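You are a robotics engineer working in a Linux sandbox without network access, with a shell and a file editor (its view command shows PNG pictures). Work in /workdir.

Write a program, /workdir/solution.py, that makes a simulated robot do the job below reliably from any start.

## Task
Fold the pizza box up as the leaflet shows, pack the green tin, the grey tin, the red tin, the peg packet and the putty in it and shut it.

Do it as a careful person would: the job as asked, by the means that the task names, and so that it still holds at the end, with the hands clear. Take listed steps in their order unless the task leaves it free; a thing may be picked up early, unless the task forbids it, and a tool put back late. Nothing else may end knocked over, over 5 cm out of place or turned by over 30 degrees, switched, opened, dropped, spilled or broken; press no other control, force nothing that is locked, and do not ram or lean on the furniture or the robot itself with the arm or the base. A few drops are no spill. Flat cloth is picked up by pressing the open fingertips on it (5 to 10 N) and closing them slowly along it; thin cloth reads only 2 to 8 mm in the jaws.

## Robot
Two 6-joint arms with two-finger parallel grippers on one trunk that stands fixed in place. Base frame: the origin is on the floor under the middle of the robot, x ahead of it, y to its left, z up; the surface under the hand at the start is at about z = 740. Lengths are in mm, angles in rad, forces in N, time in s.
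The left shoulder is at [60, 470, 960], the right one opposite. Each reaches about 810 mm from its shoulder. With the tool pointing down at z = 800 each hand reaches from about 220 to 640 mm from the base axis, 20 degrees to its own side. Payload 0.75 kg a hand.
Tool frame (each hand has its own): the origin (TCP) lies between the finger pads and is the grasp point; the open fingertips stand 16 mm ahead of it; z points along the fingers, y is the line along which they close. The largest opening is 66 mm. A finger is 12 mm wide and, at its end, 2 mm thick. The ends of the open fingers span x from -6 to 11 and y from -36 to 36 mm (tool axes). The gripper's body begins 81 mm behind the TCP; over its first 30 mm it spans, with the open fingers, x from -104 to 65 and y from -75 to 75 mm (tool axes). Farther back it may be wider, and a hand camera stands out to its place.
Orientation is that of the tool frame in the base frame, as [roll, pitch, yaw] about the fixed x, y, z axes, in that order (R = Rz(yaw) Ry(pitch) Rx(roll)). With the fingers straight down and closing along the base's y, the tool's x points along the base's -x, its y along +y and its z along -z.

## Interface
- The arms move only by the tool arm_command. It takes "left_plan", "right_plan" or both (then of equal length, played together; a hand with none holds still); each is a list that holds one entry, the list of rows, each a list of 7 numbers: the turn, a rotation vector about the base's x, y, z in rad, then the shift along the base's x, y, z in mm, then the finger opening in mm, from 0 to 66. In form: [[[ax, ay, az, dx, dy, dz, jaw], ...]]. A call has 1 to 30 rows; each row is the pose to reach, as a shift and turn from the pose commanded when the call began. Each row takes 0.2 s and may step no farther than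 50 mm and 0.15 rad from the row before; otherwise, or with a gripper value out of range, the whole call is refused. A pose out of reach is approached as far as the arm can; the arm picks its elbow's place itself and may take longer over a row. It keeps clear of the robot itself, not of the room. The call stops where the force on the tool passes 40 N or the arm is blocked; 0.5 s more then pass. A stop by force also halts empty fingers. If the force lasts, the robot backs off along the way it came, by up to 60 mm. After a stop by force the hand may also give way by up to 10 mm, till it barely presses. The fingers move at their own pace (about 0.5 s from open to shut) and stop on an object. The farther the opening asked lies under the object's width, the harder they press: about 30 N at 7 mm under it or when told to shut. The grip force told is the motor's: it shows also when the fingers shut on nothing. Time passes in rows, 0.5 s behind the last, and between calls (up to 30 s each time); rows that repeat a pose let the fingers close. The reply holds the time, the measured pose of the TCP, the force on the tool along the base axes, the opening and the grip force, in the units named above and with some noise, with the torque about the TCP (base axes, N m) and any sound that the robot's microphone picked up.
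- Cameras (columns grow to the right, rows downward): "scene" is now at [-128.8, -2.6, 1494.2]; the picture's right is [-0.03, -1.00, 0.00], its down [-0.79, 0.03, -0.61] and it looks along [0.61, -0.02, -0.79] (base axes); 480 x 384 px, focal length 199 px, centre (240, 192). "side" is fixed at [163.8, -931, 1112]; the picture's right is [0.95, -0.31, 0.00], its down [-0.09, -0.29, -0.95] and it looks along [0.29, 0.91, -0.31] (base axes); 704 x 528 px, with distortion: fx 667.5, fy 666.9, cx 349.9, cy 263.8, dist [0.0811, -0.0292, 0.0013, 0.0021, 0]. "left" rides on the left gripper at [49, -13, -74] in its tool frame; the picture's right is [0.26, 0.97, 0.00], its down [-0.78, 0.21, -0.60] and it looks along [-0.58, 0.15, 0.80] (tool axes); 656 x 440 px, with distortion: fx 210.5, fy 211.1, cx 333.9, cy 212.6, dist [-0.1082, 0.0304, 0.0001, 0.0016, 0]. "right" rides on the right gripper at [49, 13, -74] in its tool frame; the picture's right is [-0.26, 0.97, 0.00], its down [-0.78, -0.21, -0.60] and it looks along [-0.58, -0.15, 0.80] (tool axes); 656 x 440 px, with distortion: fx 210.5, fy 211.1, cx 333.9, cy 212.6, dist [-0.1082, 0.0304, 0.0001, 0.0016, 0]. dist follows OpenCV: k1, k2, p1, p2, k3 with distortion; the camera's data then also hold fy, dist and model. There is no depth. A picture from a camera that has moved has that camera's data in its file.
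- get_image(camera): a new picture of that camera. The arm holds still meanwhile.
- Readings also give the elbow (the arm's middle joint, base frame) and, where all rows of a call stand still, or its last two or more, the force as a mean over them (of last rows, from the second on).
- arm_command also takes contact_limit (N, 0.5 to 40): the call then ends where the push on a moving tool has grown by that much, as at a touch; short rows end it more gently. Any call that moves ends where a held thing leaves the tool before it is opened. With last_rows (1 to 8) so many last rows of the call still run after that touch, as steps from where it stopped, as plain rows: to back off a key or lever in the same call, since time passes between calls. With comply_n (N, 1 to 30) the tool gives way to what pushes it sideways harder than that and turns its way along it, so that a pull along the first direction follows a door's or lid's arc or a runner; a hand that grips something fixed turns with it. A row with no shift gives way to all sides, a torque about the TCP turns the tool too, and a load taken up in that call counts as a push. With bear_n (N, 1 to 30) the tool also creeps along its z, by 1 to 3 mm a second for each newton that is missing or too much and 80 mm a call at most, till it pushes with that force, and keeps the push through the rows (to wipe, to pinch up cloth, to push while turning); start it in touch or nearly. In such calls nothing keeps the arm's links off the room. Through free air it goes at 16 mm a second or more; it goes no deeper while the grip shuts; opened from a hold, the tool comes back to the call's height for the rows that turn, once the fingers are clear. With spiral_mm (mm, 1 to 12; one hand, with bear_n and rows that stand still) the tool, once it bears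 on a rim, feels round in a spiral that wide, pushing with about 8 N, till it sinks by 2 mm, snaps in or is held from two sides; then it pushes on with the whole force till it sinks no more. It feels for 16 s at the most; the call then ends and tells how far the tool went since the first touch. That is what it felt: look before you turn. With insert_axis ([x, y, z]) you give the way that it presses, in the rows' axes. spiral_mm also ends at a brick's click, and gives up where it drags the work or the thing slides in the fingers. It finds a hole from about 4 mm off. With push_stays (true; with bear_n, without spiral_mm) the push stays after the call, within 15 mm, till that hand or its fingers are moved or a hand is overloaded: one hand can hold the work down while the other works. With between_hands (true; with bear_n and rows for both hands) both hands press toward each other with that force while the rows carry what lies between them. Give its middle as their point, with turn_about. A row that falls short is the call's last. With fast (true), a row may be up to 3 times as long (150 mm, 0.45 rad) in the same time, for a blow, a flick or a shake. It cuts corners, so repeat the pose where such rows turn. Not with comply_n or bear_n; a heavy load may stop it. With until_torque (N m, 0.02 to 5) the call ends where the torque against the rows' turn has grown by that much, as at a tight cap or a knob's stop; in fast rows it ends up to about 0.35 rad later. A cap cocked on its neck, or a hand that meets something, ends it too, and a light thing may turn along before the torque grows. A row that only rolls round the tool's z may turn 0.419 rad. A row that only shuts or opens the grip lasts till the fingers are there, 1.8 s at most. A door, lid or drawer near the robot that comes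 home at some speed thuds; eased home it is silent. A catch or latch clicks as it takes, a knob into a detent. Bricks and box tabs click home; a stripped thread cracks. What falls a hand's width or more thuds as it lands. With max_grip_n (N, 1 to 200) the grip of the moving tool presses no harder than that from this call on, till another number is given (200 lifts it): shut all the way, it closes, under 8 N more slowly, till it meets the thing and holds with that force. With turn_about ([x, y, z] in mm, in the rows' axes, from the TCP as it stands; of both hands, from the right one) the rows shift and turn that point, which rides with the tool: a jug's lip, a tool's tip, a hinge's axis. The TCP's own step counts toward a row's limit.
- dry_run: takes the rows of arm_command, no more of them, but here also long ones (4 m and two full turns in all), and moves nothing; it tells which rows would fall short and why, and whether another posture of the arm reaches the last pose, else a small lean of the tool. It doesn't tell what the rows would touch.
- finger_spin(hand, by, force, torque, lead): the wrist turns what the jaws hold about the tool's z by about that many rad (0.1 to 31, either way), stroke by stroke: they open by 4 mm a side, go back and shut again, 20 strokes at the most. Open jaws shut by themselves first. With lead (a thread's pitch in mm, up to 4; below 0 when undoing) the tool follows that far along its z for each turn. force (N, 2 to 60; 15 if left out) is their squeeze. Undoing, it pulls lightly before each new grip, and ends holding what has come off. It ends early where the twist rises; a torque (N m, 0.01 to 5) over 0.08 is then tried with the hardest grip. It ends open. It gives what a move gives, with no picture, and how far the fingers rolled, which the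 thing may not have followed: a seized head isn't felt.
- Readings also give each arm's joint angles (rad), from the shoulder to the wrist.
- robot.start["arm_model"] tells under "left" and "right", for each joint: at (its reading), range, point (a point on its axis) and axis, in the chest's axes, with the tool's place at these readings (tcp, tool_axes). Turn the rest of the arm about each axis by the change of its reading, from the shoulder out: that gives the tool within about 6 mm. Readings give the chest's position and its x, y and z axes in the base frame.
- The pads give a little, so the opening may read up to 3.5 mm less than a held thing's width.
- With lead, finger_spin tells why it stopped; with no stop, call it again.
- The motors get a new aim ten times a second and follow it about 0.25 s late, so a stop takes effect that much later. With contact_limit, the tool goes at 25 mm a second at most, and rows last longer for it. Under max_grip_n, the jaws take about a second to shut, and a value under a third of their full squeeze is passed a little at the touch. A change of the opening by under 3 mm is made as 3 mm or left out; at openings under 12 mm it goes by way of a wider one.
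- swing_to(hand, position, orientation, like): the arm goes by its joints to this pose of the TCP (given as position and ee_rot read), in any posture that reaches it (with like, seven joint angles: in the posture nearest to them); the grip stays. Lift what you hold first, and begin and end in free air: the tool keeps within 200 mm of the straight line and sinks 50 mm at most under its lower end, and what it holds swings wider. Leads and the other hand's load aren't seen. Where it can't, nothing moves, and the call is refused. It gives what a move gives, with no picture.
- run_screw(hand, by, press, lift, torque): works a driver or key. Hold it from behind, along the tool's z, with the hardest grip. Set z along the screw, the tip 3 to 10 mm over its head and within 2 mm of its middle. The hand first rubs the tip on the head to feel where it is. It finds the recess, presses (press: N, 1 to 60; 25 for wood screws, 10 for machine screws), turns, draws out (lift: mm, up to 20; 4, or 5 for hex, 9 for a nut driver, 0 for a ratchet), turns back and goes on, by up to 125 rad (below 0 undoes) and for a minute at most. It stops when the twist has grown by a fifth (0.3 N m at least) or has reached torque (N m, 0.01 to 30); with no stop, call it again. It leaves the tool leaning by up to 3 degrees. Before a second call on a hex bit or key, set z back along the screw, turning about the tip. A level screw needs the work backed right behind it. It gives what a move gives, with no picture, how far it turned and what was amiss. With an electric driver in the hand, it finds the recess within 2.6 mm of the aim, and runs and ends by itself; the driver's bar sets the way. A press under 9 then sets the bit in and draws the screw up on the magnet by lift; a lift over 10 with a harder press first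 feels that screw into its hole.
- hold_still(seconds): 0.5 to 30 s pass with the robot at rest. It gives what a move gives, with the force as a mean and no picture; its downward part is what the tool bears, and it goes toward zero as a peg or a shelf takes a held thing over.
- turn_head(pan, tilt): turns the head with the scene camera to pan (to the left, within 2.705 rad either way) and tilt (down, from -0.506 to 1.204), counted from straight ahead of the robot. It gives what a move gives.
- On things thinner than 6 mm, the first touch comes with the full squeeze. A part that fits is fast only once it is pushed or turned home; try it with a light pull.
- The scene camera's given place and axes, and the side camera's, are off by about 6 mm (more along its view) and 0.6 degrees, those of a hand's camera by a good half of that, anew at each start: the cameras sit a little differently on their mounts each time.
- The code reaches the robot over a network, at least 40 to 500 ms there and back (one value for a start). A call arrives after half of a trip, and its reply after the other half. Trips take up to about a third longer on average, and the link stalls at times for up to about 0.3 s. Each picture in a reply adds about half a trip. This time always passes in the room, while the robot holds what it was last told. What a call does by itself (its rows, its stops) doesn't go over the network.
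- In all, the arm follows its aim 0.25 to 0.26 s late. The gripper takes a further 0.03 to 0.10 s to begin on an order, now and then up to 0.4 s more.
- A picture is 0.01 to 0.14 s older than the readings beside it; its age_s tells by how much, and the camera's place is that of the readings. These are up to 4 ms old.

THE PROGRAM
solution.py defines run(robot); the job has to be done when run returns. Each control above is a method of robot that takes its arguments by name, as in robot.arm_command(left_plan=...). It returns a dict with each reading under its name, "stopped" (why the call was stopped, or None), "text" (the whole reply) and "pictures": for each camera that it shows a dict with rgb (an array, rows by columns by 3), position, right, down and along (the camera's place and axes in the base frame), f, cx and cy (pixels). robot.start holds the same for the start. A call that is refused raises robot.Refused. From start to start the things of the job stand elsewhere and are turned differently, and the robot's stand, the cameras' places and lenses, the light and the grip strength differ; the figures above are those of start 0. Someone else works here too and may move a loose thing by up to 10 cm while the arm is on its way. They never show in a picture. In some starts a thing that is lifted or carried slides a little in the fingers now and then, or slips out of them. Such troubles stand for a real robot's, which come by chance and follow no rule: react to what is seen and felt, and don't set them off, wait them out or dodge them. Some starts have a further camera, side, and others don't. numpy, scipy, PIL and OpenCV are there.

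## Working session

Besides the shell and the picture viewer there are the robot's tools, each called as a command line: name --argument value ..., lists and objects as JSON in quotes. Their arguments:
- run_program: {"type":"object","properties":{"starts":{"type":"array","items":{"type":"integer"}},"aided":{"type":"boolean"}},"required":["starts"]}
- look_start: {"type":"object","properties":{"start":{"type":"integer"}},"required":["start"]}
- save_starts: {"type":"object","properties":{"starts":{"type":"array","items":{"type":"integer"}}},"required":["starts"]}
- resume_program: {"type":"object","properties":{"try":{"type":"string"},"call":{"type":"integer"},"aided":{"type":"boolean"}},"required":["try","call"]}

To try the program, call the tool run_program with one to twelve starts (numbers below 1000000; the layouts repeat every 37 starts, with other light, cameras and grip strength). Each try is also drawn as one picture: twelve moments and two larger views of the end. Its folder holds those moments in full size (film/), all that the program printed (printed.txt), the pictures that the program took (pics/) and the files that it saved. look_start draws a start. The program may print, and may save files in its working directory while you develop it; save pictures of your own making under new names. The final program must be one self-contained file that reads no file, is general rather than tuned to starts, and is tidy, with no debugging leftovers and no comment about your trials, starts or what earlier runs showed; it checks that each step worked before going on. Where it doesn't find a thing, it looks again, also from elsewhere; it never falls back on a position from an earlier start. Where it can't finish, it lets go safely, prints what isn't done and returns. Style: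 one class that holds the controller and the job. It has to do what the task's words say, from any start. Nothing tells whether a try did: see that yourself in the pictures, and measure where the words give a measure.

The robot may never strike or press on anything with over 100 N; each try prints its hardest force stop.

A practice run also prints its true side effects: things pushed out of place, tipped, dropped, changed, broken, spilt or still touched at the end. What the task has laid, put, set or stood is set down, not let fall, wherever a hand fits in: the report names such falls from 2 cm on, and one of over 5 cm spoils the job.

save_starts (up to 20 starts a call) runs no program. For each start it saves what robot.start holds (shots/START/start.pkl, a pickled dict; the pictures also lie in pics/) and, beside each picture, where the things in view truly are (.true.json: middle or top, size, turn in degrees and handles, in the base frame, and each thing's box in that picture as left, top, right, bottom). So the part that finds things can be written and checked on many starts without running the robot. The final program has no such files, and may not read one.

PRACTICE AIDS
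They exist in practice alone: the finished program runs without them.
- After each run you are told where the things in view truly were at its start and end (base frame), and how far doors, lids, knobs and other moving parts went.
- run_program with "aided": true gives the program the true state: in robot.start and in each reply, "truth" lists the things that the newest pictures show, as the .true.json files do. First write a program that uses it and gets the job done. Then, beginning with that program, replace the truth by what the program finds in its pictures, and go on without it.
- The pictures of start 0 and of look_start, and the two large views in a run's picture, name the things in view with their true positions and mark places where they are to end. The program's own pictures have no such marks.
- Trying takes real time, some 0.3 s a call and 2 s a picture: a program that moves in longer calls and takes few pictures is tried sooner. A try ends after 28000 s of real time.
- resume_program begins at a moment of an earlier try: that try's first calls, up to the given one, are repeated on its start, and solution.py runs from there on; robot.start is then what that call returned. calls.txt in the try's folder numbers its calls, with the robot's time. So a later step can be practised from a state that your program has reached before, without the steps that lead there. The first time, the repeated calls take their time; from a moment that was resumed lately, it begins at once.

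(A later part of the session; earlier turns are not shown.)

run_program --starts '[32,33,34,35,36,59,66,149,231,500,777,1234]'

```text
start 32: the program ran to its end; ended at 978 s after 404 calls; force stops 1, the hardest at 40 N; side effects: none; picture: runs/081_start32/film.png
truly, at the start (base frame, mm): pizza box middle [344.0, -15.0, 741.0], turned 144.0 degrees; green tin middle [510.0, 226.0, 752.0], turned -71.0 degrees; pizza box inside top [343.0, -16.0, 743.0], turned 144.0 degrees; grey tin middle [572.0, 192.0, 752.0], turned -11.0 degrees; red tin middle [495.0, 290.0, 752.0], turned -138.0 degrees; peg packet middle [576.0, -88.0, 749.0], turned 162.0 degrees; putty middle [522.0, -190.0, 750.0], turned 169.0 degrees; pizza box back wall middle [272.0, -115.0, 741.0], turned to -0.0 degrees (shut 90.0, open 0.0); pizza box left back ear middle [368.0, -183.0, 741.0], turned to 0.0 degrees (shut 90.0, open 0.0); pizza box left side middle [440.0, -84.0, 741.0], turned to 0.0 degrees (shut 90.0, open 0.0); pizza box lid middle [203.0, -211.0, 741.0], turned to 0.0 degrees (shut 90.0, open 0.0); pizza box right front ear middle [320.0, 153.0, 741.0], turned to -0.0 degrees (shut 90.0, open 0.0); pizza box left lid wing middle [289.0, -277.0, 741.0], turned to 0.0 degrees (shut 90.0, open 0.0); pizza box right back ear middle [177.0, -46.0, 741.0], turned to 0.0 degrees (shut 90.0, open 0.0); pizza box right side middle [248.0, 54.0, 741.0], turned to 0.0 degrees (shut 90.0, open 0.0); pizza box front wall middle [416.0, 85.0, 741.0], turned to -0.0 degrees (shut 90.0, open 0.0)
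truly, at the end (base frame, mm): pizza box middle [346.0, -5.0, 741.0], turned -180.0 degrees; green tin middle [345.0, 37.0, 755.0], turned -101.0 degrees; pizza box inside top [346.0, -7.0, 743.0], turned -180.0 degrees; grey tin middle [402.0, 17.0, 755.0], turned -10.0 degrees; red tin middle [292.0, 15.0, 755.0], turned -137.0 degrees; peg packet middle [380.0, -48.0, 752.0], turned 91.0 degrees; putty middle [307.0, -45.0, 753.0], turned -89.0 degrees; pizza box wall top middle [345.0, 89.0, 795.0], turned to 84.8 degrees (shut 90.0, open 0.0); pizza box left front ear middle [407.0, 89.0, 768.0], turned to 89.6 degrees (shut 90.0, open 0.0); pizza box lid flap middle [345.0, 80.0, 771.0], turned to 87.1 degrees (shut 90.0, open 0.0); pizza box front wall middle [345.0, 92.0, 768.0], turned to 89.5 degrees (shut 90.0, open 0.0); pizza box inner wall middle [345.0, 85.0, 769.0], turned to 94.4 degrees (shut 90.0, open 0.0); pizza box right front ear middle [283.0, 88.0, 768.0], turned to 89.6 degrees (shut 90.0, open 0.0); pizza box lid middle [346.0, -12.0, 794.0], turned to 92.7 degrees (shut 90.0, open 0.0); pizza box left lid wing middle [433.0, -8.0, 773.0], turned to 89.4 degrees (shut 90.0, open 0.0); pizza box left side middle [437.0, -4.0, 768.0], turned to 90.2 degrees (shut 90.0, open 0.0)
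truly, parts that move: pizza box back wall turns from 90 (shut) to 0 (open) degrees: -0 at the start, -0.8 to 90.5 on the way, 87.6 at the end; pizza box left back ear turns from 90 (shut) to 0 (open) degrees: 0 at the start, -24.6 to 149.1 on the way, 89.5 at the end; pizza box left side turns from 90 (shut) to 0 (open) degrees: 0 at the start, 0 to 145.2 on the way, 90.2 at the end; pizza box lid turns from 90 (shut) to 0 (open) degrees: 0 at the start, -3.6 to 92.7 on the way, 92.7 at the end; pizza box right front ear turns from 90 (shut) to 0 (open) degrees: -0 at the start, -27.9 to 149.5 on the way, 89.6 at the end; pizza box left lid wing turns from 90 (shut) to 0 (open) degrees: 0 at the start, 0 to 151.8 on the way, 89.4 at the end; pizza box right back ear turns from 90 (shut) to 0 (open) degrees: 0 at the start, -27.9 to 149.1 on the way, 89.5 at the end; pizza box right side turns from 90 (shut) to 0 (open) degrees: 0 at the start, 0 to 146.3 on the way, 89.4 at the end
Trouble with the near side: stopped in row 2 (left hand): the force on the tool passed its limit at 40 N (the readings are from after the stop); the commanded pose is now the measured one
The box is folded, packed and shut.

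start 33: the program ran to its end; ended at 1205 s after 435 calls; force stops 0; side effects: none; picture: runs/081_start33/film.png
truly, at the start (base frame, mm): pizza box middle [393.0, -44.0, 741.0], turned 161.0 degrees; green tin middle [619.0, 254.0, 752.0], turned 144.0 degrees; pizza box inside top [392.0, -45.0, 743.0], turned 161.0 degrees; grey tin middle [655.0, 112.0, 752.0], turned 69.0 degrees; red tin middle [572.0, 129.0, 752.0], turned -108.0 degrees; peg packet middle [587.0, -34.0, 749.0], turned -23.0 degrees; putty middle [594.0, -262.0, 750.0], turned -108.0 degrees; pizza box back wall middle [352.0, -160.0, 741.0], turned to -0.0 degrees (shut 90.0, open 0.0); pizza box left back ear middle [464.0, -198.0, 741.0], turned to 0.0 degrees (shut 90.0, open 0.0); pizza box right front ear middle [322.0, 111.0, 741.0], turned to -0.0 degrees (shut 90.0, open 0.0); pizza box inner wall middle [454.0, 129.0, 741.0], turned to -0.0 degrees (shut 90.0, open 0.0); pizza box wall top middle [444.0, 101.0, 741.0], turned to -0.0 degrees (shut 90.0, open 0.0); pizza box left side middle [504.0, -83.0, 741.0], turned to 0.0 degrees (shut 90.0, open 0.0); pizza box lid middle [313.0, -271.0, 741.0], turned to 0.0 degrees (shut 90.0, open 0.0); pizza box front wall middle [434.0, 73.0, 741.0], turned to -0.0 degrees (shut 90.0, open 0.0); pizza box right back ear middle [241.0, -120.0, 741.0], turned to 0.0 degrees (shut 90.0, open 0.0)
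truly, at the end (base frame, mm): pizza box middle [341.0, -9.0, 741.0], turned 180.0 degrees; green tin middle [340.0, 34.0, 755.0], turned -119.0 degrees; pizza box inside top [341.0, -10.0, 743.0], turned 180.0 degrees; grey tin middle [392.0, 8.0, 755.0], turned 98.0 degrees; red tin middle [284.0, 10.0, 755.0], turned 131.0 degrees; peg packet middle [302.0, -52.0, 752.0], turned 149.0 degrees; putty middle [376.0, -46.0, 753.0], turned -119.0 degrees; pizza box wall top middle [341.0, 85.0, 795.0], turned to 87.7 degrees (shut 90.0, open 0.0); pizza box left front ear middle [404.0, 84.0, 768.0], turned to 89.6 degrees (shut 90.0, open 0.0); pizza box lid flap middle [341.0, 76.0, 772.0], turned to 87.3 degrees (shut 90.0, open 0.0); pizza box front wall middle [341.0, 88.0, 768.0], turned to 89.5 degrees (shut 90.0, open 0.0); pizza box inner wall middle [341.0, 81.0, 769.0], turned to 91.5 degrees (shut 90.0, open 0.0); pizza box right front ear middle [279.0, 85.0, 768.0], turned to 89.6 degrees (shut 90.0, open 0.0); pizza box lid middle [341.0, -16.0, 794.0], turned to 92.4 degrees (shut 90.0, open 0.0); pizza box left lid wing middle [428.0, -13.0, 774.0], turned to 89.6 degrees (shut 90.0, open 0.0); pizza box left side middle [432.0, -10.0, 768.0], turned to 89.6 degrees (shut 90.0, open 0.0)
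truly, parts that move: pizza box back wall turns from 90 (shut) to 0 (open) degrees: -0 at the start, -1.3 to 90.5 on the way, 87.6 at the end; pizza box left back ear turns from 90 (shut) to 0 (open) degrees: 0 at the start, -27.8 to 149.8 on the way, 89.5 at the end; pizza box right front ear turns from 90 (shut) to 0 (open) degrees: -0 at the start, -25.6 to 149.9 on the way, 89.6 at the end; pizza box inner wall turns from 90 (shut) to 0 (open) degrees: -0 at the start, -0 to 111.2 on the way, 91.5 at the end; pizza box wall top turns from 90 (shut) to 0 (open) degrees: -0 at the start, -0 to 97 on the way, 87.7 at the end; pizza box left side turns from 90 (shut) to 0 (open) degrees: 0 at the start, 0 to 146.3 on the way, 89.6 at the end; pizza box lid turns from 90 (shut) to 0 (open) degrees: 0 at the start, -5.2 to 92.5 on the way, 92.4 at the end; pizza box front wall turns from 90 (shut) to 0 (open) degrees: -0 at the start, -0 to 90.5 on the way, 89.5 at the end
Trouble with laying the blank out: a pose is out of reach
Trouble with laying the blank out: a pose is out of reach
Trouble with laying the blank out: a pose is out of reach
Trouble with laying the blank out: a pose is out of reach
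Trouble with laying the blank out: a pose is out of reach
Trouble with laying the blank out: a pose is out of reach
Trouble with laying the blank out: a pose is out of reach
The box is folded, packed and shut.

start 34: the program ran to its end; ended at 1321 s after 597 calls; force stops 10, the hardest at 44 N; side effects: pz box lid is still touched; picture: runs/081_start34/film.png
truly, at the start (base frame, mm): pizza box middle [326.0, 31.0, 741.0], turned 171.0 degrees; green tin middle [575.0, 19.0, 752.0], turned 132.0 degrees; pizza box inside top [325.0, 29.0, 743.0], turned 171.0 degrees; grey tin middle [509.0, 70.0, 752.0], turned 66.0 degrees; red tin middle [541.0, 195.0, 752.0], turned 49.0 degrees; peg packet middle [713.0, 243.0, 749.0], turned -71.0 degrees; putty middle [507.0, -216.0, 750.0], turned -170.0 degrees; pizza box back wall middle [307.0, -91.0, 741.0], turned to -0.0 degrees (shut 90.0, open 0.0); pizza box left back ear middle [423.0, -108.0, 741.0], turned to 0.0 degrees (shut 90.0, open 0.0); pizza box lid middle [288.0, -208.0, 741.0], turned to 0.0 degrees (shut 90.0, open 0.0); pizza box left lid wing middle [395.0, -228.0, 741.0], turned to 0.0 degrees (shut 90.0, open 0.0); pizza box right back ear middle [190.0, -72.0, 741.0], turned to 0.0 degrees (shut 90.0, open 0.0); pizza box left side middle [442.0, 13.0, 741.0], turned to 0.0 degrees (shut 90.0, open 0.0); pizza box inner wall middle [354.0, 211.0, 741.0], turned to -0.0 degrees (shut 90.0, open 0.0); pizza box right lid wing middle [181.0, -194.0, 741.0], turned to 0.0 degrees (shut 90.0, open 0.0); pizza box wall top middle [349.0, 182.0, 741.0], turned to -0.0 degrees (shut 90.0, open 0.0)
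truly, at the end (base frame, mm): pizza box middle [354.0, -3.0, 741.0], turned -176.0 degrees; green tin middle [425.0, 33.0, 755.0], turned -166.0 degrees; pizza box inside top [354.0, -5.0, 743.0], turned -176.0 degrees; grey tin middle [422.0, 68.0, 755.0], turned 138.0 degrees; red tin middle [408.0, 5.0, 755.0], turned 10.0 degrees; peg packet middle [435.0, -9.0, 769.0], turned -82.0 degrees; putty middle [318.0, -46.0, 753.0], turned -86.0 degrees; pizza box wall top middle [347.0, 90.0, 795.0], turned to 86.8 degrees (shut 90.0, open 0.0); pizza box lid middle [363.0, -134.0, 863.0], turned to 60.4 degrees (shut 90.0, open 0.0); pizza box lid flap middle [361.0, -104.0, 960.0], turned to 70.2 degrees (shut 90.0, open 0.0); pizza box front wall middle [347.0, 93.0, 768.0], turned to 89.5 degrees (shut 90.0, open 0.0); pizza box inner wall middle [348.0, 86.0, 769.0], turned to 92.5 degrees (shut 90.0, open 0.0); pizza box left front ear middle [410.0, 94.0, 768.0], turned to 89.6 degrees (shut 90.0, open 0.0); pizza box right front ear middle [285.0, 86.0, 768.0], turned to 89.6 degrees (shut 90.0, open 0.0); pizza box right lid wing middle [274.0, -119.0, 865.0], turned to 88.4 degrees (shut 90.0, open 0.0); pizza box left lid wing middle [448.0, -107.0, 865.0], turned to 89.6 degrees (shut 90.0, open 0.0)
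truly, parts that move: pizza box back wall turns from 90 (shut) to 0 (open) degrees: -0 at the start, -1.5 to 90.7 on the way, 73 at the end; pizza box left back ear turns from 90 (shut) to 0 (open) degrees: 0 at the start, -25.7 to 150.1 on the way, 88.8 at the end; pizza box lid turns from 90 (shut) to 0 (open) degrees: 0 at the start, -3.3 to 90.4 on the way, 60.4 at the end; pizza box left lid wing turns from 90 (shut) to 0 (open) degrees: 0 at the start, 0 to 153.3 on the way, 89.6 at the end; pizza box right back ear turns from 90 (shut) to 0 (open) degrees: 0 at the start, -15 to 149.6 on the way, 88.6 at the end; pizza box left side turns from 90 (shut) to 0 (open) degrees: 0 at the start, 0 to 145.5 on the way, 89.1 at the end; pizza box inner wall turns from 90 (shut) to 0 (open) degrees: -0 at the start, -0 to 111.3 on the way, 92.5 at the end; pizza box right lid wing turns from 90 (shut) to 0 (open) degrees: 0 at the start, 0 to 149.1 on the way, 88.4 at the end
Trouble with the near side: stopped in row 8 (left hand): the force on the tool passed its limit at 40 N (the readings are from after the stop); the commanded pose is now the measured one
Trouble with packing the peg packet: the fingers missed the peg packet
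Trouble with packing the peg packet: the peg packet isn't where it seemed to be
Trouble with shutting the lid: stopped in row 2 (right hand): the force on the tool passed its limit at 40 N (the readings are from after the stop); the commanded pose is now the measured one
Trouble with shutting the lid: stopped in row 2 (right hand): the force on the tool passed its limit at 40 N (the readings are from after the stop); the commanded pose is now the measured one
Trouble with shutting the lid: stopped in row 2 (right hand): the force on the tool passed its limit at 42 N (the readings are from after the stop); the commanded pose is now the measured one
Trouble with shutting the lid: stopped in row 18 (right hand): the force on the tool passed its limit at 44 N (the readings are from after the stop); the commanded pose is now the measured one
Trouble with shutting the lid: stopped in row 4 (right hand): the force on the tool passed its limit at 43 N (the readings are from after the stop); the commanded pose is now the measured one
Trouble with shutting the lid: stopped in row 4 (right hand): the force on the tool passed its limit at 41 N (the readings are from after the stop); the commanded pose is now the measured one
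Trouble with shutting the lid: stopped in row 4 (right hand): the force on the tool passed its limit at 40 N (the readings are from after the stop); the commanded pose is now the measured one
Trouble with shutting the lid: stopped in row 4 (right hand): the force on the tool passed its limit at 41 N (the readings are from after the stop); the commanded pose is now the measured one
Not done: shutting the lid

start 35: the program ran to its end; ended at 961 s after 399 calls; force stops 0; side effects: none; picture: runs/081_start35/film.png
truly, at the start (base frame, mm): pizza box middle [320.0, -121.0, 741.0], turned 160.0 degrees; green tin middle [557.0, -10.0, 752.0], turned -139.0 degrees; pizza box inside top [319.0, -123.0, 743.0], turned 160.0 degrees; grey tin middle [381.0, 196.0, 752.0], turned 41.0 degrees; red tin middle [488.0, 186.0, 752.0], turned -14.0 degrees; peg packet middle [519.0, -166.0, 749.0], turned 112.0 degrees; putty middle [528.0, -261.0, 750.0], turned -4.0 degrees; pizza box inner wall middle [382.0, 50.0, 741.0], turned to -0.0 degrees (shut 90.0, open 0.0); pizza box wall top middle [372.0, 23.0, 741.0], turned to -0.0 degrees (shut 90.0, open 0.0); pizza box right front ear middle [251.0, 34.0, 741.0], turned to -0.0 degrees (shut 90.0, open 0.0); pizza box left back ear middle [389.0, -277.0, 741.0], turned to 0.0 degrees (shut 90.0, open 0.0); pizza box back wall middle [277.0, -237.0, 741.0], turned to -0.0 degrees (shut 90.0, open 0.0); pizza box front wall middle [362.0, -5.0, 741.0], turned to -0.0 degrees (shut 90.0, open 0.0); pizza box left side middle [431.0, -162.0, 741.0], turned to 0.0 degrees (shut 90.0, open 0.0); pizza box left lid wing middle [337.0, -388.0, 741.0], turned to 0.0 degrees (shut 90.0, open 0.0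); small gun middle [345.0, 346.0, 747.0], turned -90.0 degrees
truly, at the end (base frame, mm): pizza box middle [340.0, -7.0, 741.0], turned -179.0 degrees; green tin middle [338.0, 37.0, 755.0], turned -110.0 degrees; pizza box inside top [340.0, -9.0, 743.0], turned -179.0 degrees; grey tin middle [392.0, 9.0, 755.0], turned -138.0 degrees; red tin middle [287.0, 10.0, 755.0], turned -73.0 degrees; peg packet middle [377.0, -44.0, 752.0], turned 90.0 degrees; putty middle [303.0, -49.0, 753.0], turned 90.0 degrees; pizza box wall top middle [339.0, 86.0, 795.0], turned to 88.3 degrees (shut 90.0, open 0.0); pizza box left front ear middle [401.0, 87.0, 768.0], turned to 89.6 degrees (shut 90.0, open 0.0); pizza box front wall middle [339.0, 90.0, 768.0], turned to 89.5 degrees (shut 90.0, open 0.0); pizza box inner wall middle [339.0, 83.0, 769.0], turned to 90.9 degrees (shut 90.0, open 0.0); pizza box lid flap middle [339.0, 79.0, 766.0], turned to 86.8 degrees (shut 90.0, open 0.0); pizza box right front ear middle [277.0, 86.0, 768.0], turned to 89.6 degrees (shut 90.0, open 0.0); pizza box lid middle [340.0, -13.0, 791.0], turned to 93.2 degrees (shut 90.0, open 0.0); pizza box left lid wing middle [428.0, -9.0, 770.0], turned to 88.1 degrees (shut 90.0, open 0.0); pizza box left side middle [431.0, -6.0, 768.0], turned to 89.6 degrees (shut 90.0, open 0.0)
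truly, parts that move: pizza box inner wall turns from 90 (shut) to 0 (open) degrees: -0 at the start, -1.6 to 110.5 on the way, 90.9 at the end; pizza box wall top turns from 90 (shut) to 0 (open) degrees: -0 at the start, -0 to 97.2 on the way, 88.3 at the end; pizza box right front ear turns from 90 (shut) to 0 (open) degrees: -0 at the start, -26.2 to 149.6 on the way, 89.6 at the end; pizza box left back ear turns from 90 (shut) to 0 (open) degrees: 0 at the start, -27.9 to 150.2 on the way, 89.5 at the end; pizza box back wall turns from 90 (shut) to 0 (open) degrees: -0 at the start, -0.4 to 90.5 on the way, 88.9 at the end; pizza box front wall turns from 90 (shut) to 0 (open) degrees: -0 at the start, -0 to 90.5 on the way, 89.5 at the end; pizza box left side turns from 90 (shut) to 0 (open) degrees: 0 at the start, 0 to 146.7 on the way, 89.6 at the end; pizza box left lid wing turns from 90 (shut) to 0 (open) degrees: 0 at the start, 0 to 147.2 on the way, 88.1 at the end
Trouble with the front wall: the inner wall isn't between the fingers
The box is folded, packed and shut.

start 36: the program ran to its end; ended at 1004 s after 361 calls; force stops 0; side effects: none; picture: runs/081_start36/film.png
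truly, at the start (base frame, mm): pizza box middle [318.0, 94.0, 741.0], turned 174.0 degrees; green tin middle [541.0, 211.0, 752.0], turned 164.0 degrees; pizza box inside top [318.0, 93.0, 743.0], turned 174.0 degrees; grey tin middle [468.0, 278.0, 752.0], turned -170.0 degrees; red tin middle [598.0, 226.0, 752.0], turned 106.0 degrees; peg packet middle [548.0, -58.0, 749.0], turned -78.0 degrees; putty middle [526.0, -173.0, 750.0], turned 82.0 degrees; pizza box left lid wing middle [398.0, -161.0, 741.0], turned to 0.0 degrees (shut 90.0, open 0.0); pizza box left back ear middle [422.0, -40.0, 741.0], turned to 0.0 degrees (shut 90.0, open 0.0); pizza box lid middle [291.0, -145.0, 741.0], turned to 0.0 degrees (shut 90.0, open 0.0); pizza box back wall middle [304.0, -28.0, 741.0], turned to -0.0 degrees (shut 90.0, open 0.0); pizza box lid flap middle [279.0, -258.0, 741.0], turned to 0.0 degrees (shut 90.0, open 0.0); pizza box left side middle [435.0, 81.0, 741.0], turned to 0.0 degrees (shut 90.0, open 0.0); pizza box left front ear middle [449.0, 203.0, 741.0], turned to -0.0 degrees (shut 90.0, open 0.0); pizza box inner wall middle [338.0, 276.0, 741.0], turned to -0.0 degrees (shut 90.0, open 0.0); pizza box wall top middle [335.0, 247.0, 741.0], turned to -0.0 degrees (shut 90.0, open 0.0)
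truly, at the end (base frame, mm): pizza box middle [348.0, -11.0, 741.0], turned -179.0 degrees; green tin middle [347.0, 34.0, 755.0], turned -105.0 degrees; pizza box inside top [348.0, -12.0, 743.0], turned -179.0 degrees; grey tin middle [295.0, 7.0, 755.0], turned -169.0 degrees; red tin middle [400.0, 7.0, 755.0], turned 106.0 degrees; peg packet middle [386.0, -51.0, 752.0], turned -87.0 degrees; putty middle [315.0, -55.0, 753.0], turned -89.0 degrees; pizza box wall top middle [347.0, 83.0, 795.0], turned to 88.2 degrees (shut 90.0, open 0.0); pizza box left front ear middle [409.0, 84.0, 768.0], turned to 89.6 degrees (shut 90.0, open 0.0); pizza box front wall middle [347.0, 86.0, 768.0], turned to 89.5 degrees (shut 90.0, open 0.0); pizza box lid flap middle [347.0, 75.0, 771.0], turned to 87.0 degrees (shut 90.0, open 0.0); pizza box inner wall middle [347.0, 79.0, 769.0], turned to 91.0 degrees (shut 90.0, open 0.0); pizza box right front ear middle [285.0, 82.0, 768.0], turned to 89.6 degrees (shut 90.0, open 0.0); pizza box lid middle [349.0, -18.0, 794.0], turned to 92.7 degrees (shut 90.0, open 0.0); pizza box left lid wing middle [436.0, -13.0, 773.0], turned to 89.2 degrees (shut 90.0, open 0.0); pizza box left side middle [440.0, -9.0, 768.0], turned to 89.7 degrees (shut 90.0, open 0.0)
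truly, parts that move: pizza box left lid wing turns from 90 (shut) to 0 (open) degrees: 0 at the start, 0 to 152.6 on the way, 89.2 at the end; pizza box left back ear turns from 90 (shut) to 0 (open) degrees: 0 at the start, -24.9 to 150.4 on the way, 89.5 at the end; pizza box lid turns from 90 (shut) to 0 (open) degrees: 0 at the start, -3.3 to 92.8 on the way, 92.7 at the end; pizza box back wall turns from 90 (shut) to 0 (open) degrees: -0 at the start, -0.3 to 90.5 on the way, 87.6 at the end; pizza box lid flap turns from 90 (shut) to 0 (open) degrees: 0 at the start, -22 to 123.6 on the way, 87 at the end; pizza box left side turns from 90 (shut) to 0 (open) degrees: 0 at the start, 0 to 145.2 on the way, 89.7 at the end; pizza box left front ear turns from 90 (shut) to 0 (open) degrees: -0 at the start, -24.9 to 149.7 on the way, 89.6 at the end; pizza box inner wall turns from 90 (shut) to 0 (open) degrees: -0 at the start, -1.5 to 111.4 on the way, 91 at the end
Trouble with the front wall: the inner wall isn't between the fingers
The box is folded, packed and shut.

start 59: the program ran to its end; ended at 988 s after 405 calls; force stops 0; side effects: none; picture: runs/081_start59/film.png
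truly, at the start (base frame, mm): pizza box middle [335.0, -100.0, 741.0], turned -173.0 degrees; green tin middle [518.0, 144.0, 752.0], turned -119.0 degrees; pizza box inside top [335.0, -102.0, 743.0], turned -173.0 degrees; grey tin middle [559.0, 205.0, 752.0], turned -130.0 degrees; red tin middle [516.0, 22.0, 752.0], turned 59.0 degrees; peg packet middle [542.0, -56.0, 749.0], turned -138.0 degrees; putty middle [540.0, -193.0, 750.0], turned -112.0 degrees; pizza box back wall middle [350.0, -223.0, 741.0], turned to -0.0 degrees (shut 90.0, open 0.0); pizza box left back ear middle [467.0, -208.0, 741.0], turned to 0.0 degrees (shut 90.0, open 0.0); pizza box left side middle [452.0, -86.0, 741.0], turned to 0.0 degrees (shut 90.0, open 0.0); pizza box inner wall middle [314.0, 81.0, 741.0], turned to -0.0 degrees (shut 90.0, open 0.0); pizza box wall top middle [317.0, 52.0, 741.0], turned to -0.0 degrees (shut 90.0, open 0.0); pizza box left front ear middle [438.0, 35.0, 741.0], turned to -0.0 degrees (shut 90.0, open 0.0); pizza box front wall middle [321.0, 22.0, 741.0], turned to -0.0 degrees (shut 90.0, open 0.0); pizza box right back ear middle [232.0, -236.0, 741.0], turned to 0.0 degrees (shut 90.0, open 0.0); pizza box right side middle [218.0, -114.0, 741.0], turned to 0.0 degrees (shut 90.0, open 0.0)
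truly, at the end (base frame, mm): pizza box middle [344.0, -8.0, 741.0], turned -179.0 degrees; green tin middle [343.0, 34.0, 755.0], turned -60.0 degrees; pizza box inside top [344.0, -10.0, 743.0], turned -179.0 degrees; grey tin middle [292.0, 10.0, 755.0], turned -130.0 degrees; red tin middle [397.0, 10.0, 755.0], turned -1.0 degrees; peg packet middle [381.0, -47.0, 752.0], turned -89.0 degrees; putty middle [310.0, -52.0, 753.0], turned 90.0 degrees; pizza box wall top middle [343.0, 85.0, 795.0], turned to 85.5 degrees (shut 90.0, open 0.0); pizza box left front ear middle [405.0, 86.0, 768.0], turned to 89.6 degrees (shut 90.0, open 0.0); pizza box front wall middle [343.0, 89.0, 768.0], turned to 89.5 degrees (shut 90.0, open 0.0); pizza box lid flap middle [343.0, 77.0, 771.0], turned to 86.9 degrees (shut 90.0, open 0.0); pizza box inner wall middle [343.0, 81.0, 769.0], turned to 93.7 degrees (shut 90.0, open 0.0); pizza box right front ear middle [280.0, 84.0, 768.0], turned to 89.6 degrees (shut 90.0, open 0.0); pizza box lid middle [344.0, -15.0, 794.0], turned to 92.9 degrees (shut 90.0, open 0.0); pizza box left lid wing middle [431.0, -11.0, 773.0], turned to 89.0 degrees (shut 90.0, open 0.0); pizza box left side middle [435.0, -7.0, 768.0], turned to 89.8 degrees (shut 90.0, open 0.0)
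truly, parts that move: pizza box back wall turns from 90 (shut) to 0 (open) degrees: -0 at the start, -1 to 90.5 on the way, 87.6 at the end; pizza box left back ear turns from 90 (shut) to 0 (open) degrees: 0 at the start, -23.9 to 150 on the way, 89.5 at the end; pizza box left side turns from 90 (shut) to 0 (open) degrees: 0 at the start, 0 to 144.9 on the way, 89.8 at the end; pizza box inner wall turns from 90 (shut) to 0 (open) degrees: -0 at the start, -0 to 111.1 on the way, 93.7 at the end; pizza box wall top turns from 90 (shut) to 0 (open) degrees: -0 at the start, -0 to 96.9 on the way, 85.5 at the end; pizza box left front ear turns from 90 (shut) to 0 (open) degrees: -0 at the start, -23.9 to 150.4 on the way, 89.6 at the end; pizza box front wall turns from 90 (shut) to 0 (open) degrees: -0 at the start, -0 to 90.6 on the way, 89.5 at the end; pizza box right back ear turns from 90 (shut) to 0 (open) degrees: 0 at the start, -24.2 to 149.9 on the way, 89.5 at the end
The box is folded, packed and shut.

start 66: the program ran to its end; ended at 891 s after 344 calls; force stops 0; side effects: none; picture: runs/081_start66/film.png
truly, at the start (base frame, mm): pizza box middle [347.0, -82.0, 741.0], turned -170.0 degrees; green tin middle [540.0, 122.0, 752.0], turned -101.0 degrees; pizza box inside top [347.0, -84.0, 743.0], turned -170.0 degrees; grey tin middle [575.0, 190.0, 752.0], turned -122.0 degrees; red tin middle [569.0, 61.0, 752.0], turned -137.0 degrees; peg packet middle [572.0, -143.0, 749.0], turned -99.0 degrees; putty middle [567.0, -277.0, 750.0], turned -102.0 degrees; pizza box inner wall middle [314.0, 97.0, 741.0], turned to -0.0 degrees (shut 90.0, open 0.0); pizza box wall top middle [319.0, 68.0, 741.0], turned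 to -0.0 degrees (shut 90.0, open 0.0); pizza box front wall middle [325.0, 39.0, 741.0], turned to -0.0 degrees (shut 90.0, open 0.0); pizza box back wall middle [369.0, -203.0, 741.0], turned to -0.0 degrees (shut 90.0, open 0.0); pizza box left front ear middle [441.0, 60.0, 741.0], turned to -0.0 degrees (shut 90.0, open 0.0); pizza box right back ear middle [253.0, -224.0, 741.0], turned to 0.0 degrees (shut 90.0, open 0.0); pizza box right front ear middle [209.0, 17.0, 741.0], turned to -0.0 degrees (shut 90.0, open 0.0); pizza box lid middle [390.0, -320.0, 741.0], turned to 0.0 degrees (shut 90.0, open 0.0); pizza box left back ear middle [485.0, -181.0, 741.0], turned to 0.0 degrees (shut 90.0, open 0.0)
truly, at the end (base frame, mm): pizza box middle [346.0, -4.0, 741.0], turned -179.0 degrees; green tin middle [346.0, 39.0, 755.0], turned -10.0 degrees; pizza box inside top [346.0, -6.0, 743.0], turned -179.0 degrees; grey tin middle [399.0, 13.0, 755.0], turned -121.0 degrees; red tin middle [292.0, 14.0, 755.0], turned 80.0 degrees; peg packet middle [384.0, -46.0, 752.0], turned -90.0 degrees; putty middle [312.0, -47.0, 753.0], turned 91.0 degrees; pizza box wall top middle [346.0, 89.0, 794.0], turned to 93.2 degrees (shut 90.0, open 0.0); pizza box left front ear middle [408.0, 90.0, 768.0], turned to 89.6 degrees (shut 90.0, open 0.0); pizza box lid flap middle [346.0, 81.0, 773.0], turned to 87.5 degrees (shut 90.0, open 0.0); pizza box front wall middle [346.0, 93.0, 768.0], turned to 89.5 degrees (shut 90.0, open 0.0); pizza box inner wall middle [346.0, 86.0, 768.0], turned to 86.0 degrees (shut 90.0, open 0.0); pizza box lid middle [346.0, -11.0, 795.0], turned to 92.1 degrees (shut 90.0, open 0.0); pizza box left lid wing middle [434.0, -7.0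, 774.0], turned to 88.6 degrees (shut 90.0, open 0.0); pizza box left side middle [438.0, -3.0, 768.0], turned to 89.6 degrees (shut 90.0, open 0.0); pizza box right lid wing middle [259.0, -8.0, 774.0], turned to 89.1 degrees (shut 90.0, open 0.0)
truly, parts that move: pizza box inner wall turns from 90 (shut) to 0 (open) degrees: -0 at the start, -0 to 110.6 on the way, 86 at the end; pizza box wall top turns from 90 (shut) to 0 (open) degrees: -0 at the start, -0 to 97 on the way, 93.2 at the end; pizza box front wall turns from 90 (shut) to 0 (open) degrees: -0 at the start, -0 to 90.5 on the way, 89.5 at the end; pizza box back wall turns from 90 (shut) to 0 (open) degrees: -0 at the start, -0.9 to 90.5 on the way, 87.6 at the end; pizza box left front ear turns from 90 (shut) to 0 (open) degrees: -0 at the start, -27.9 to 150.1 on the way, 89.6 at the end; pizza box right back ear turns from 90 (shut) to 0 (open) degrees: 0 at the start, -25.5 to 149.6 on the way, 89.5 at the end; pizza box right front ear turns from 90 (shut) to 0 (open) degrees: -0 at the start, -25.6 to 149.7 on the way, 89.6 at the end; pizza box lid turns from 90 (shut) to 0 (open) degrees: 0 at the start, -7.3 to 92.2 on the way, 92.1 at the end
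The box is folded, packed and shut.

start 149: the program ran to its end; ended at 960 s after 353 calls; force stops 0; side effects: none; picture: runs/081_start149/film.png
truly, at the start (base frame, mm): pizza box middle [308.0, 9.0, 741.0], turned 180.0 degrees; green tin middle [674.0, 145.0, 752.0], turned -70.0 degrees; pizza box inside top [308.0, 7.0, 743.0], turned 180.0 degrees; grey tin middle [573.0, 90.0, 752.0], turned 92.0 degrees; red tin middle [562.0, -20.0, 752.0], turned -136.0 degrees; peg packet middle [550.0, -162.0, 749.0], turned 4.0 degrees; putty middle [532.0, -234.0, 750.0], turned -14.0 degrees; pizza box wall top middle [308.0, 162.0, 741.0], turned to -0.0 degrees (shut 90.0, open 0.0); pizza box front wall middle [308.0, 132.0, 741.0], turned to -0.0 degrees (shut 90.0, open 0.0); pizza box inner wall middle [308.0, 192.0, 741.0], turned to -0.0 degrees (shut 90.0, open 0.0); pizza box left front ear middle [426.0, 132.0, 741.0], turned to -0.0 degrees (shut 90.0, open 0.0); pizza box back wall middle [308.0, -114.0, 741.0], turned to -0.0 degrees (shut 90.0, open 0.0); pizza box right back ear middle [190.0, -113.0, 741.0], turned to 0.0 degrees (shut 90.0, open 0.0); pizza box right front ear middle [190.0, 132.0, 741.0], turned to -0.0 degrees (shut 90.0, open 0.0); pizza box lid middle [308.0, -232.0, 741.0], turned to 0.0 degrees (shut 90.0, open 0.0); small gun middle [345.0, 346.0, 747.0], turned -90.0 degrees
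truly, at the end (base frame, mm): pizza box middle [348.0, -8.0, 741.0], turned -180.0 degrees; green tin middle [400.0, 21.0, 755.0], turned -10.0 degrees; pizza box inside top [348.0, -10.0, 743.0], turned -180.0 degrees; grey tin middle [296.0, 9.0, 755.0], turned -58.0 degrees; red tin middle [346.0, 11.0, 755.0], turned -106.0 degrees; peg packet middle [384.0, -49.0, 752.0], turned -90.0 degrees; putty middle [312.0, -49.0, 753.0], turned 89.0 degrees; pizza box wall top middle [347.0, 85.0, 795.0], turned to 88.1 degrees (shut 90.0, open 0.0); pizza box left front ear middle [410.0, 86.0, 768.0], turned to 89.6 degrees (shut 90.0, open 0.0); pizza box front wall middle [347.0, 89.0, 768.0], turned to 89.5 degrees (shut 90.0, open 0.0); pizza box lid flap middle [347.0, 77.0, 770.0], turned to 86.7 degrees (shut 90.0, open 0.0); pizza box inner wall middle [347.0, 82.0, 769.0], turned to 91.2 degrees (shut 90.0, open 0.0); pizza box right front ear middle [286.0, 85.0, 768.0], turned to 89.6 degrees (shut 90.0, open 0.0); pizza box lid middle [348.0, -15.0, 793.0], turned to 93.1 degrees (shut 90.0, open 0.0); pizza box left lid wing middle [435.0, -11.0, 772.0], turned to 89.8 degrees (shut 90.0, open 0.0); pizza box left side middle [440.0, -7.0, 768.0], turned to 89.7 degrees (shut 90.0, open 0.0)
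truly, parts that move: pizza box wall top turns from 90 (shut) to 0 (open) degrees: -0 at the start, -0 to 97.2 on the way, 88.1 at the end; pizza box front wall turns from 90 (shut) to 0 (open) degrees: -0 at the start, -0 to 90.6 on the way, 89.5 at the end; pizza box inner wall turns from 90 (shut) to 0 (open) degrees: -0 at the start, -0.2 to 111.1 on the way, 91.2 at the end; pizza box left front ear turns from 90 (shut) to 0 (open) degrees: -0 at the start, -21.4 to 150.7 on the way, 89.6 at the end; pizza box back wall turns from 90 (shut) to 0 (open) degrees: -0 at the start, -0.7 to 90.5 on the way, 87.7 at the end; pizza box right back ear turns from 90 (shut) to 0 (open) degrees: 0 at the start, -25.8 to 149.3 on the way, 89.5 at the end; pizza box right front ear turns from 90 (shut) to 0 (open) degrees: -0 at the start, -25.9 to 149.9 on the way, 89.6 at the end; pizza box lid turns from 90 (shut) to 0 (open) degrees: 0 at the start, -3.4 to 93.2 on the way, 93.1 at the end
The box is folded, packed and shut.

start 231: the program ran to its end; ended at 962 s after 374 calls; force stops 0; side effects: none; picture: runs/081_start231/film.png
truly, at the start (base frame, mm): pizza box middle [310.0, 101.0, 741.0], turned -175.0 degrees; green tin middle [512.0, 182.0, 752.0], turned 125.0 degrees; pizza box inside top [310.0, 100.0, 743.0], turned -175.0 degrees; grey tin middle [507.0, -121.0, 752.0], turned -156.0 degrees; red tin middle [677.0, 233.0, 752.0], turned 61.0 degrees; peg packet middle [526.0, -18.0, 749.0], turned -45.0 degrees; putty middle [495.0, -277.0, 750.0], turned 32.0 degrees; pizza box left front ear middle [417.0, 233.0, 741.0], turned to -0.0 degrees (shut 90.0, open 0.0); pizza box left side middle [428.0, 111.0, 741.0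], turned to 0.0 degrees (shut 90.0, open 0.0); pizza box front wall middle [300.0, 224.0, 741.0], turned to -0.0 degrees (shut 90.0, open 0.0); pizza box wall top middle [297.0, 254.0, 741.0], turned to -0.0 degrees (shut 90.0, open 0.0); pizza box inner wall middle [295.0, 283.0, 741.0], turned to 0.0 degrees (shut 90.0, open 0.0); pizza box left back ear middle [437.0, -11.0, 741.0], turned to 0.0 degrees (shut 90.0, open 0.0); small gun middle [395.0, 396.0, 747.0], turned -90.0 degrees; pizza box right front ear middle [182.0, 214.0, 741.0], turned to -0.0 degrees (shut 90.0, open 0.0); small gun middle [345.0, 396.0, 747.0], turned -90.0 degrees
truly, at the end (base frame, mm): pizza box middle [350.0, -10.0, 741.0], turned -179.0 degrees; green tin middle [349.0, 33.0, 755.0], turned 37.0 degrees; pizza box inside top [350.0, -12.0, 743.0], turned -179.0 degrees; grey tin middle [401.0, 10.0, 755.0], turned -154.0 degrees; red tin middle [297.0, 7.0, 755.0], turned -88.0 degrees; peg packet middle [384.0, -51.0, 752.0], turned -90.0 degrees; putty middle [316.0, -53.0, 753.0], turned -88.0 degrees; pizza box wall top middle [349.0, 84.0, 795.0], turned to 89.2 degrees (shut 90.0, open 0.0); pizza box left front ear middle [411.0, 84.0, 768.0], turned to 89.6 degrees (shut 90.0, open 0.0); pizza box lid flap middle [349.0, 75.0, 775.0], turned to 88.0 degrees (shut 90.0, open 0.0); pizza box front wall middle [349.0, 87.0, 768.0], turned to 89.5 degrees (shut 90.0, open 0.0); pizza box inner wall middle [349.0, 80.0, 768.0], turned to 90.0 degrees (shut 90.0, open 0.0); pizza box right front ear middle [286.0, 83.0, 768.0], turned to 89.6 degrees (shut 90.0, open 0.0); pizza box lid middle [350.0, -17.0, 796.0], turned to 91.7 degrees (shut 90.0, open 0.0); pizza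 box left lid wing middle [437.0, -12.0, 775.0], turned to 89.0 degrees (shut 90.0, open 0.0); pizza box left side middle [441.0, -9.0, 768.0], turned to 90.0 degrees (shut 90.0, open 0.0)
truly, parts that move: pizza box left front ear turns from 90 (shut) to 0 (open) degrees: -0 at the start, -24.1 to 149.9 on the way, 89.6 at the end; pizza box left side turns from 90 (shut) to 0 (open) degrees: 0 at the start, 0 to 145 on the way, 90 at the end; pizza box front wall turns from 90 (shut) to 0 (open) degrees: -0 at the start, -0 to 90.6 on the way, 89.5 at the end; pizza box wall top turns from 90 (shut) to 0 (open) degrees: -0 at the start, -0 to 97.1 on the way, 89.2 at the end; pizza box inner wall turns from 90 (shut) to 0 (open) degrees: 0 at the start, -0.1 to 111.1 on the way, 90 at the end; pizza box left back ear turns from 90 (shut) to 0 (open) degrees: 0 at the start, -24.1 to 151 on the way, 89.5 at the end; pizza box right front ear turns from 90 (shut) to 0 (open) degrees: -0 at the start, -24 to 149.7 on the way, 89.6 at the end; pizza box lid turns from 90 (shut) to 0 (open) degrees: 0 at the start, -3.4 to 91.7 on the way, 91.7 at the end
The box is folded, packed and shut.

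start 500: the program ran to its end; ended at 913 s after 378 calls; force stops 0; side effects: none; picture: runs/081_start500/film.png
truly, at the start (base frame, mm): pizza box middle [336.0, 38.0, 741.0], turned -180.0 degrees; green tin middle [530.0, 88.0, 752.0], turned 1.0 degrees; pizza box inside top [336.0, 36.0, 743.0], turned -180.0 degrees; grey tin middle [610.0, 200.0, 752.0], turned -116.0 degrees; red tin middle [539.0, 17.0, 752.0], turned 1.0 degrees; peg packet middle [563.0, -156.0, 749.0], turned 161.0 degrees; putty middle [535.0, -39.0, 750.0], turned 172.0 degrees; pizza box back wall middle [336.0, -85.0, 741.0], turned to -0.0 degrees (shut 90.0, open 0.0); pizza box lid middle [337.0, -203.0, 741.0], turned to 0.0 degrees (shut 90.0, open 0.0); pizza box right back ear middle [218.0, -85.0, 741.0], turned to 0.0 degrees (shut 90.0, open 0.0); pizza box right lid wing middle [229.0, -207.0, 741.0], turned to 0.0 degrees (shut 90.0, open 0.0); pizza box left back ear middle [454.0, -84.0, 741.0], turned to 0.0 degrees (shut 90.0, open 0.0); pizza box left lid wing middle [445.0, -206.0, 741.0], turned to 0.0 degrees (shut 90.0, open 0.0); pizza box front wall middle [335.0, 161.0, 741.0], turned to -0.0 degrees (shut 90.0, open 0.0); pizza box wall top middle [335.0, 191.0, 741.0], turned to -0.0 degrees (shut 90.0, open 0.0); pizza box inner wall middle [335.0, 221.0, 741.0], turned to -0.0 degrees (shut 90.0, open 0.0)
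truly, at the end (base frame, mm): pizza box middle [346.0, -6.0, 741.0], turned 180.0 degrees; green tin middle [347.0, 37.0, 755.0], turned -60.0 degrees; pizza box inside top [346.0, -8.0, 743.0], turned 180.0 degrees; grey tin middle [402.0, 9.0, 755.0], turned -87.0 degrees; red tin middle [295.0, 12.0, 755.0], turned -150.0 degrees; peg packet middle [380.0, -48.0, 752.0], turned 89.0 degrees; putty middle [310.0, -52.0, 753.0], turned -91.0 degrees; pizza box wall top middle [346.0, 87.0, 794.0], turned to 93.6 degrees (shut 90.0, open 0.0); pizza box left front ear middle [408.0, 87.0, 768.0], turned to 89.6 degrees (shut 90.0, open 0.0); pizza box lid flap middle [346.0, 79.0, 774.0], turned to 87.8 degrees (shut 90.0, open 0.0); pizza box front wall middle [346.0, 90.0, 768.0], turned to 89.5 degrees (shut 90.0, open 0.0); pizza box inner wall middle [346.0, 83.0, 768.0], turned to 85.6 degrees (shut 90.0, open 0.0); pizza box lid middle [346.0, -14.0, 795.0], turned to 91.8 degrees (shut 90.0, open 0.0); pizza box right front ear middle [284.0, 87.0, 768.0], turned to 89.6 degrees (shut 90.0, open 0.0); pizza box left lid wing middle [433.0, -10.0, 775.0], turned to 89.5 degrees (shut 90.0, open 0.0); pizza box left side middle [437.0, -7.0, 768.0], turned to 89.8 degrees (shut 90.0, open 0.0)
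truly, parts that move: pizza box back wall turns from 90 (shut) to 0 (open) degrees: -0 at the start, -1.4 to 90.5 on the way, 87.6 at the end; pizza box lid turns from 90 (shut) to 0 (open) degrees: 0 at the start, -5.1 to 92.4 on the way, 91.8 at the end; pizza box right back ear turns from 90 (shut) to 0 (open) degrees: 0 at the start, -26.2 to 149.6 on the way, 89.5 at the end; pizza box right lid wing turns from 90 (shut) to 0 (open) degrees: 0 at the start, 0 to 150.4 on the way, 89.5 at the end; pizza box left back ear turns from 90 (shut) to 0 (open) degrees: 0 at the start, -25.5 to 149.3 on the way, 89.5 at the end; pizza box left lid wing turns from 90 (shut) to 0 (open) degrees: 0 at the start, 0 to 152.4 on the way, 89.5 at the end; pizza box front wall turns from 90 (shut) to 0 (open) degrees: -0 at the start, -0 to 90.5 on the way, 89.5 at the end; pizza box wall top turns from 90 (shut) to 0 (open) degrees: -0 at the start, -0.1 to 97.1 on the way, 93.6 at the end
Trouble with the front wall: the inner wall isn't between the fingers
The box is folded, packed and shut.

start 777: the program ran to its end; ended at 864 s after 350 calls; force stops 0; side effects: none; picture: runs/081_start777/film.png
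truly, at the start (base frame, mm): pizza box middle [353.0, -59.0, 741.0], turned -172.0 degrees; green tin middle [559.0, 147.0, 752.0], turned 104.0 degrees; pizza box inside top [353.0, -61.0, 743.0], turned -172.0 degrees; grey tin middle [652.0, 121.0, 752.0], turned -80.0 degrees; red tin middle [567.0, -24.0, 752.0], turned -116.0 degrees; peg packet middle [599.0, -388.0, 749.0], turned 126.0 degrees; putty middle [553.0, -154.0, 750.0], turned -105.0 degrees; pizza box left front ear middle [453.0, 78.0, 741.0], turned to -0.0 degrees (shut 90.0, open 0.0); pizza box wall top middle [332.0, 93.0, 741.0], turned to -0.0 degrees (shut 90.0, open 0.0); pizza box inner wall middle [329.0, 122.0, 741.0], turned to -0.0 degrees (shut 90.0, open 0.0); pizza box front wall middle [336.0, 63.0, 741.0], turned to -0.0 degrees (shut 90.0, open 0.0); small gun middle [395.0, 296.0, 747.0], turned -90.0 degrees; small gun middle [445.0, 296.0, 747.0], turned -90.0 degrees; pizza box left side middle [470.0, -44.0, 741.0], turned to 0.0 degrees (shut 90.0, open 0.0); small gun middle [495.0, 296.0, 747.0], turned -90.0 degrees; pizza box right front ear middle [219.0, 47.0, 741.0], turned to -0.0 degrees (shut 90.0, open 0.0)
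truly, at the end (base frame, mm): pizza box middle [350.0, -9.0, 741.0], turned -179.0 degrees; green tin middle [348.0, 38.0, 755.0], turned -166.0 degrees; pizza box inside top [350.0, -11.0, 743.0], turned -179.0 degrees; grey tin middle [401.0, 10.0, 755.0], turned -49.0 degrees; red tin middle [295.0, 10.0, 755.0], turned -144.0 degrees; peg packet middle [383.0, -46.0, 752.0], turned 91.0 degrees; putty middle [314.0, -52.0, 753.0], turned 151.0 degrees; pizza box wall top middle [348.0, 85.0, 794.0], turned to 93.0 degrees (shut 90.0, open 0.0); pizza box left front ear middle [411.0, 86.0, 768.0], turned to 89.6 degrees (shut 90.0, open 0.0); pizza box lid flap middle [348.0, 76.0, 772.0], turned to 87.1 degrees (shut 90.0, open 0.0); pizza box front wall middle [348.0, 88.0, 768.0], turned to 89.5 degrees (shut 90.0, open 0.0); pizza box inner wall middle [348.0, 81.0, 768.0], turned to 86.2 degrees (shut 90.0, open 0.0); pizza box lid middle [350.0, -16.0, 794.0], turned to 92.6 degrees (shut 90.0, open 0.0); pizza box left lid wing middle [437.0, -11.0, 773.0], turned to 89.3 degrees (shut 90.0, open 0.0); pizza box left side middle [442.0, -7.0, 768.0], turned to 89.6 degrees (shut 90.0, open 0.0); small gun middle [395.0, 296.0, 747.0], turned -90.0 degrees
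truly, parts that move: pizza box left front ear turns from 90 (shut) to 0 (open) degrees: -0 at the start, -27.5 to 149.6 on the way, 89.6 at the end; pizza box wall top turns from 90 (shut) to 0 (open) degrees: -0 at the start, -0 to 96.5 on the way, 93 at the end; pizza box inner wall turns from 90 (shut) to 0 (open) degrees: -0 at the start, -0 to 111.1 on the way, 86.2 at the end; pizza box front wall turns from 90 (shut) to 0 (open) degrees: -0 at the start, -0 to 90.5 on the way, 89.5 at the end; pizza box left side turns from 90 (shut) to 0 (open) degrees: 0 at the start, 0 to 146.2 on the way, 89.6 at the end; pizza box right front ear turns from 90 (shut) to 0 (open) degrees: -0 at the start, -25.4 to 150.2 on the way, 89.6 at the end; pizza box back wall turns from 90 (shut) to 0 (open) degrees: -0 at the start, -1.1 to 90.5 on the way, 87.6 at the end; pizza box lid turns from 90 (shut) to 0 (open) degrees: 0 at the start, -3.6 to 92.6 on the way, 92.6 at the end
The box is folded, packed and shut.

start 1234: the program ran to its end; ended at 1003 s after 368 calls; force stops 0; side effects: none; picture: runs/081_start1234/film.png
truly, at the start (base frame, mm): pizza box middle [297.0, 11.0, 741.0], turned -175.0 degrees; green tin middle [621.0, 206.0, 752.0], turned 0.0 degrees; pizza box inside top [297.0, 9.0, 743.0], turned -175.0 degrees; grey tin middle [487.0, 29.0, 752.0], turned 130.0 degrees; red tin middle [533.0, -41.0, 752.0], turned -178.0 degrees; peg packet middle [551.0, -118.0, 749.0], turned 86.0 degrees; putty middle [557.0, -326.0, 750.0], turned -64.0 degrees; pizza box left lid wing middle [424.0, -225.0, 741.0], turned to 0.0 degrees (shut 90.0, open 0.0); pizza box left back ear middle [425.0, -102.0, 741.0], turned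 to 0.0 degrees (shut 90.0, open 0.0); pizza box lid middle [317.0, -230.0, 741.0], turned to 0.0 degrees (shut 90.0, open 0.0); pizza box back wall middle [307.0, -112.0, 741.0], turned to -0.0 degrees (shut 90.0, open 0.0); pizza box lid flap middle [326.0, -343.0, 741.0], turned to 0.0 degrees (shut 90.0, open 0.0); pizza box right lid wing middle [209.0, -242.0, 741.0], turned to 0.0 degrees (shut 90.0, open 0.0); pizza box left side middle [415.0, 20.0, 741.0], turned to 0.0 degrees (shut 90.0, open 0.0); pizza box right back ear middle [189.0, -121.0, 741.0], turned to 0.0 degrees (shut 90.0, open 0.0); pizza box front wall middle [287.0, 133.0, 741.0], turned to -0.0 degrees (shut 90.0, open 0.0)
truly, at the end (base frame, mm): pizza box middle [346.0, -8.0, 741.0], turned -179.0 degrees; green tin middle [345.0, 36.0, 755.0], turned 91.0 degrees; pizza box inside top [347.0, -9.0, 743.0], turned -179.0 degrees; grey tin middle [398.0, 13.0, 755.0], turned 102.0 degrees; red tin middle [291.0, 11.0, 755.0], turned -86.0 degrees; peg packet middle [383.0, -44.0, 752.0], turned 90.0 degrees; putty middle [310.0, -49.0, 753.0], turned 90.0 degrees; pizza box wall top middle [345.0, 86.0, 795.0], turned to 87.6 degrees (shut 90.0, open 0.0); pizza box left front ear middle [408.0, 87.0, 768.0], turned to 89.6 degrees (shut 90.0, open 0.0); pizza box lid flap middle [345.0, 78.0, 774.0], turned to 87.7 degrees (shut 90.0, open 0.0); pizza box front wall middle [345.0, 89.0, 768.0], turned to 89.5 degrees (shut 90.0, open 0.0); pizza box inner wall middle [345.0, 82.0, 769.0], turned to 91.6 degrees (shut 90.0, open 0.0); pizza box right front ear middle [283.0, 85.0, 768.0], turned to 89.6 degrees (shut 90.0, open 0.0); pizza box lid middle [347.0, -15.0, 795.0], turned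 to 92.0 degrees (shut 90.0, open 0.0); pizza box left lid wing middle [434.0, -10.0, 774.0], turned to 89.0 degrees (shut 90.0, open 0.0); pizza box left side middle [438.0, -6.0, 768.0], turned to 89.7 degrees (shut 90.0, open 0.0)
truly, parts that move: pizza box left lid wing turns from 90 (shut) to 0 (open) degrees: 0 at the start, 0 to 152.6 on the way, 89 at the end; pizza box left back ear turns from 90 (shut) to 0 (open) degrees: 0 at the start, -24.6 to 150 on the way, 89.5 at the end; pizza box lid turns from 90 (shut) to 0 (open) degrees: 0 at the start, -3.2 to 92.1 on the way, 92 at the end; pizza box back wall turns from 90 (shut) to 0 (open) degrees: -0 at the start, -0.8 to 90.5 on the way, 87.6 at the end; pizza box lid flap turns from 90 (shut) to 0 (open) degrees: 0 at the start, -20.7 to 123.7 on the way, 87.7 at the end; pizza box right lid wing turns from 90 (shut) to 0 (open) degrees: 0 at the start, 0 to 150.4 on the way, 89.6 at the end; pizza box left side turns from 90 (shut) to 0 (open) degrees: 0 at the start, 0 to 145.2 on the way, 89.7 at the end; pizza box right back ear turns from 90 (shut) to 0 (open) degrees: 0 at the start, -27 to 148.9 on the way, 89.5 at the end
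The box is folded, packed and shut.
```

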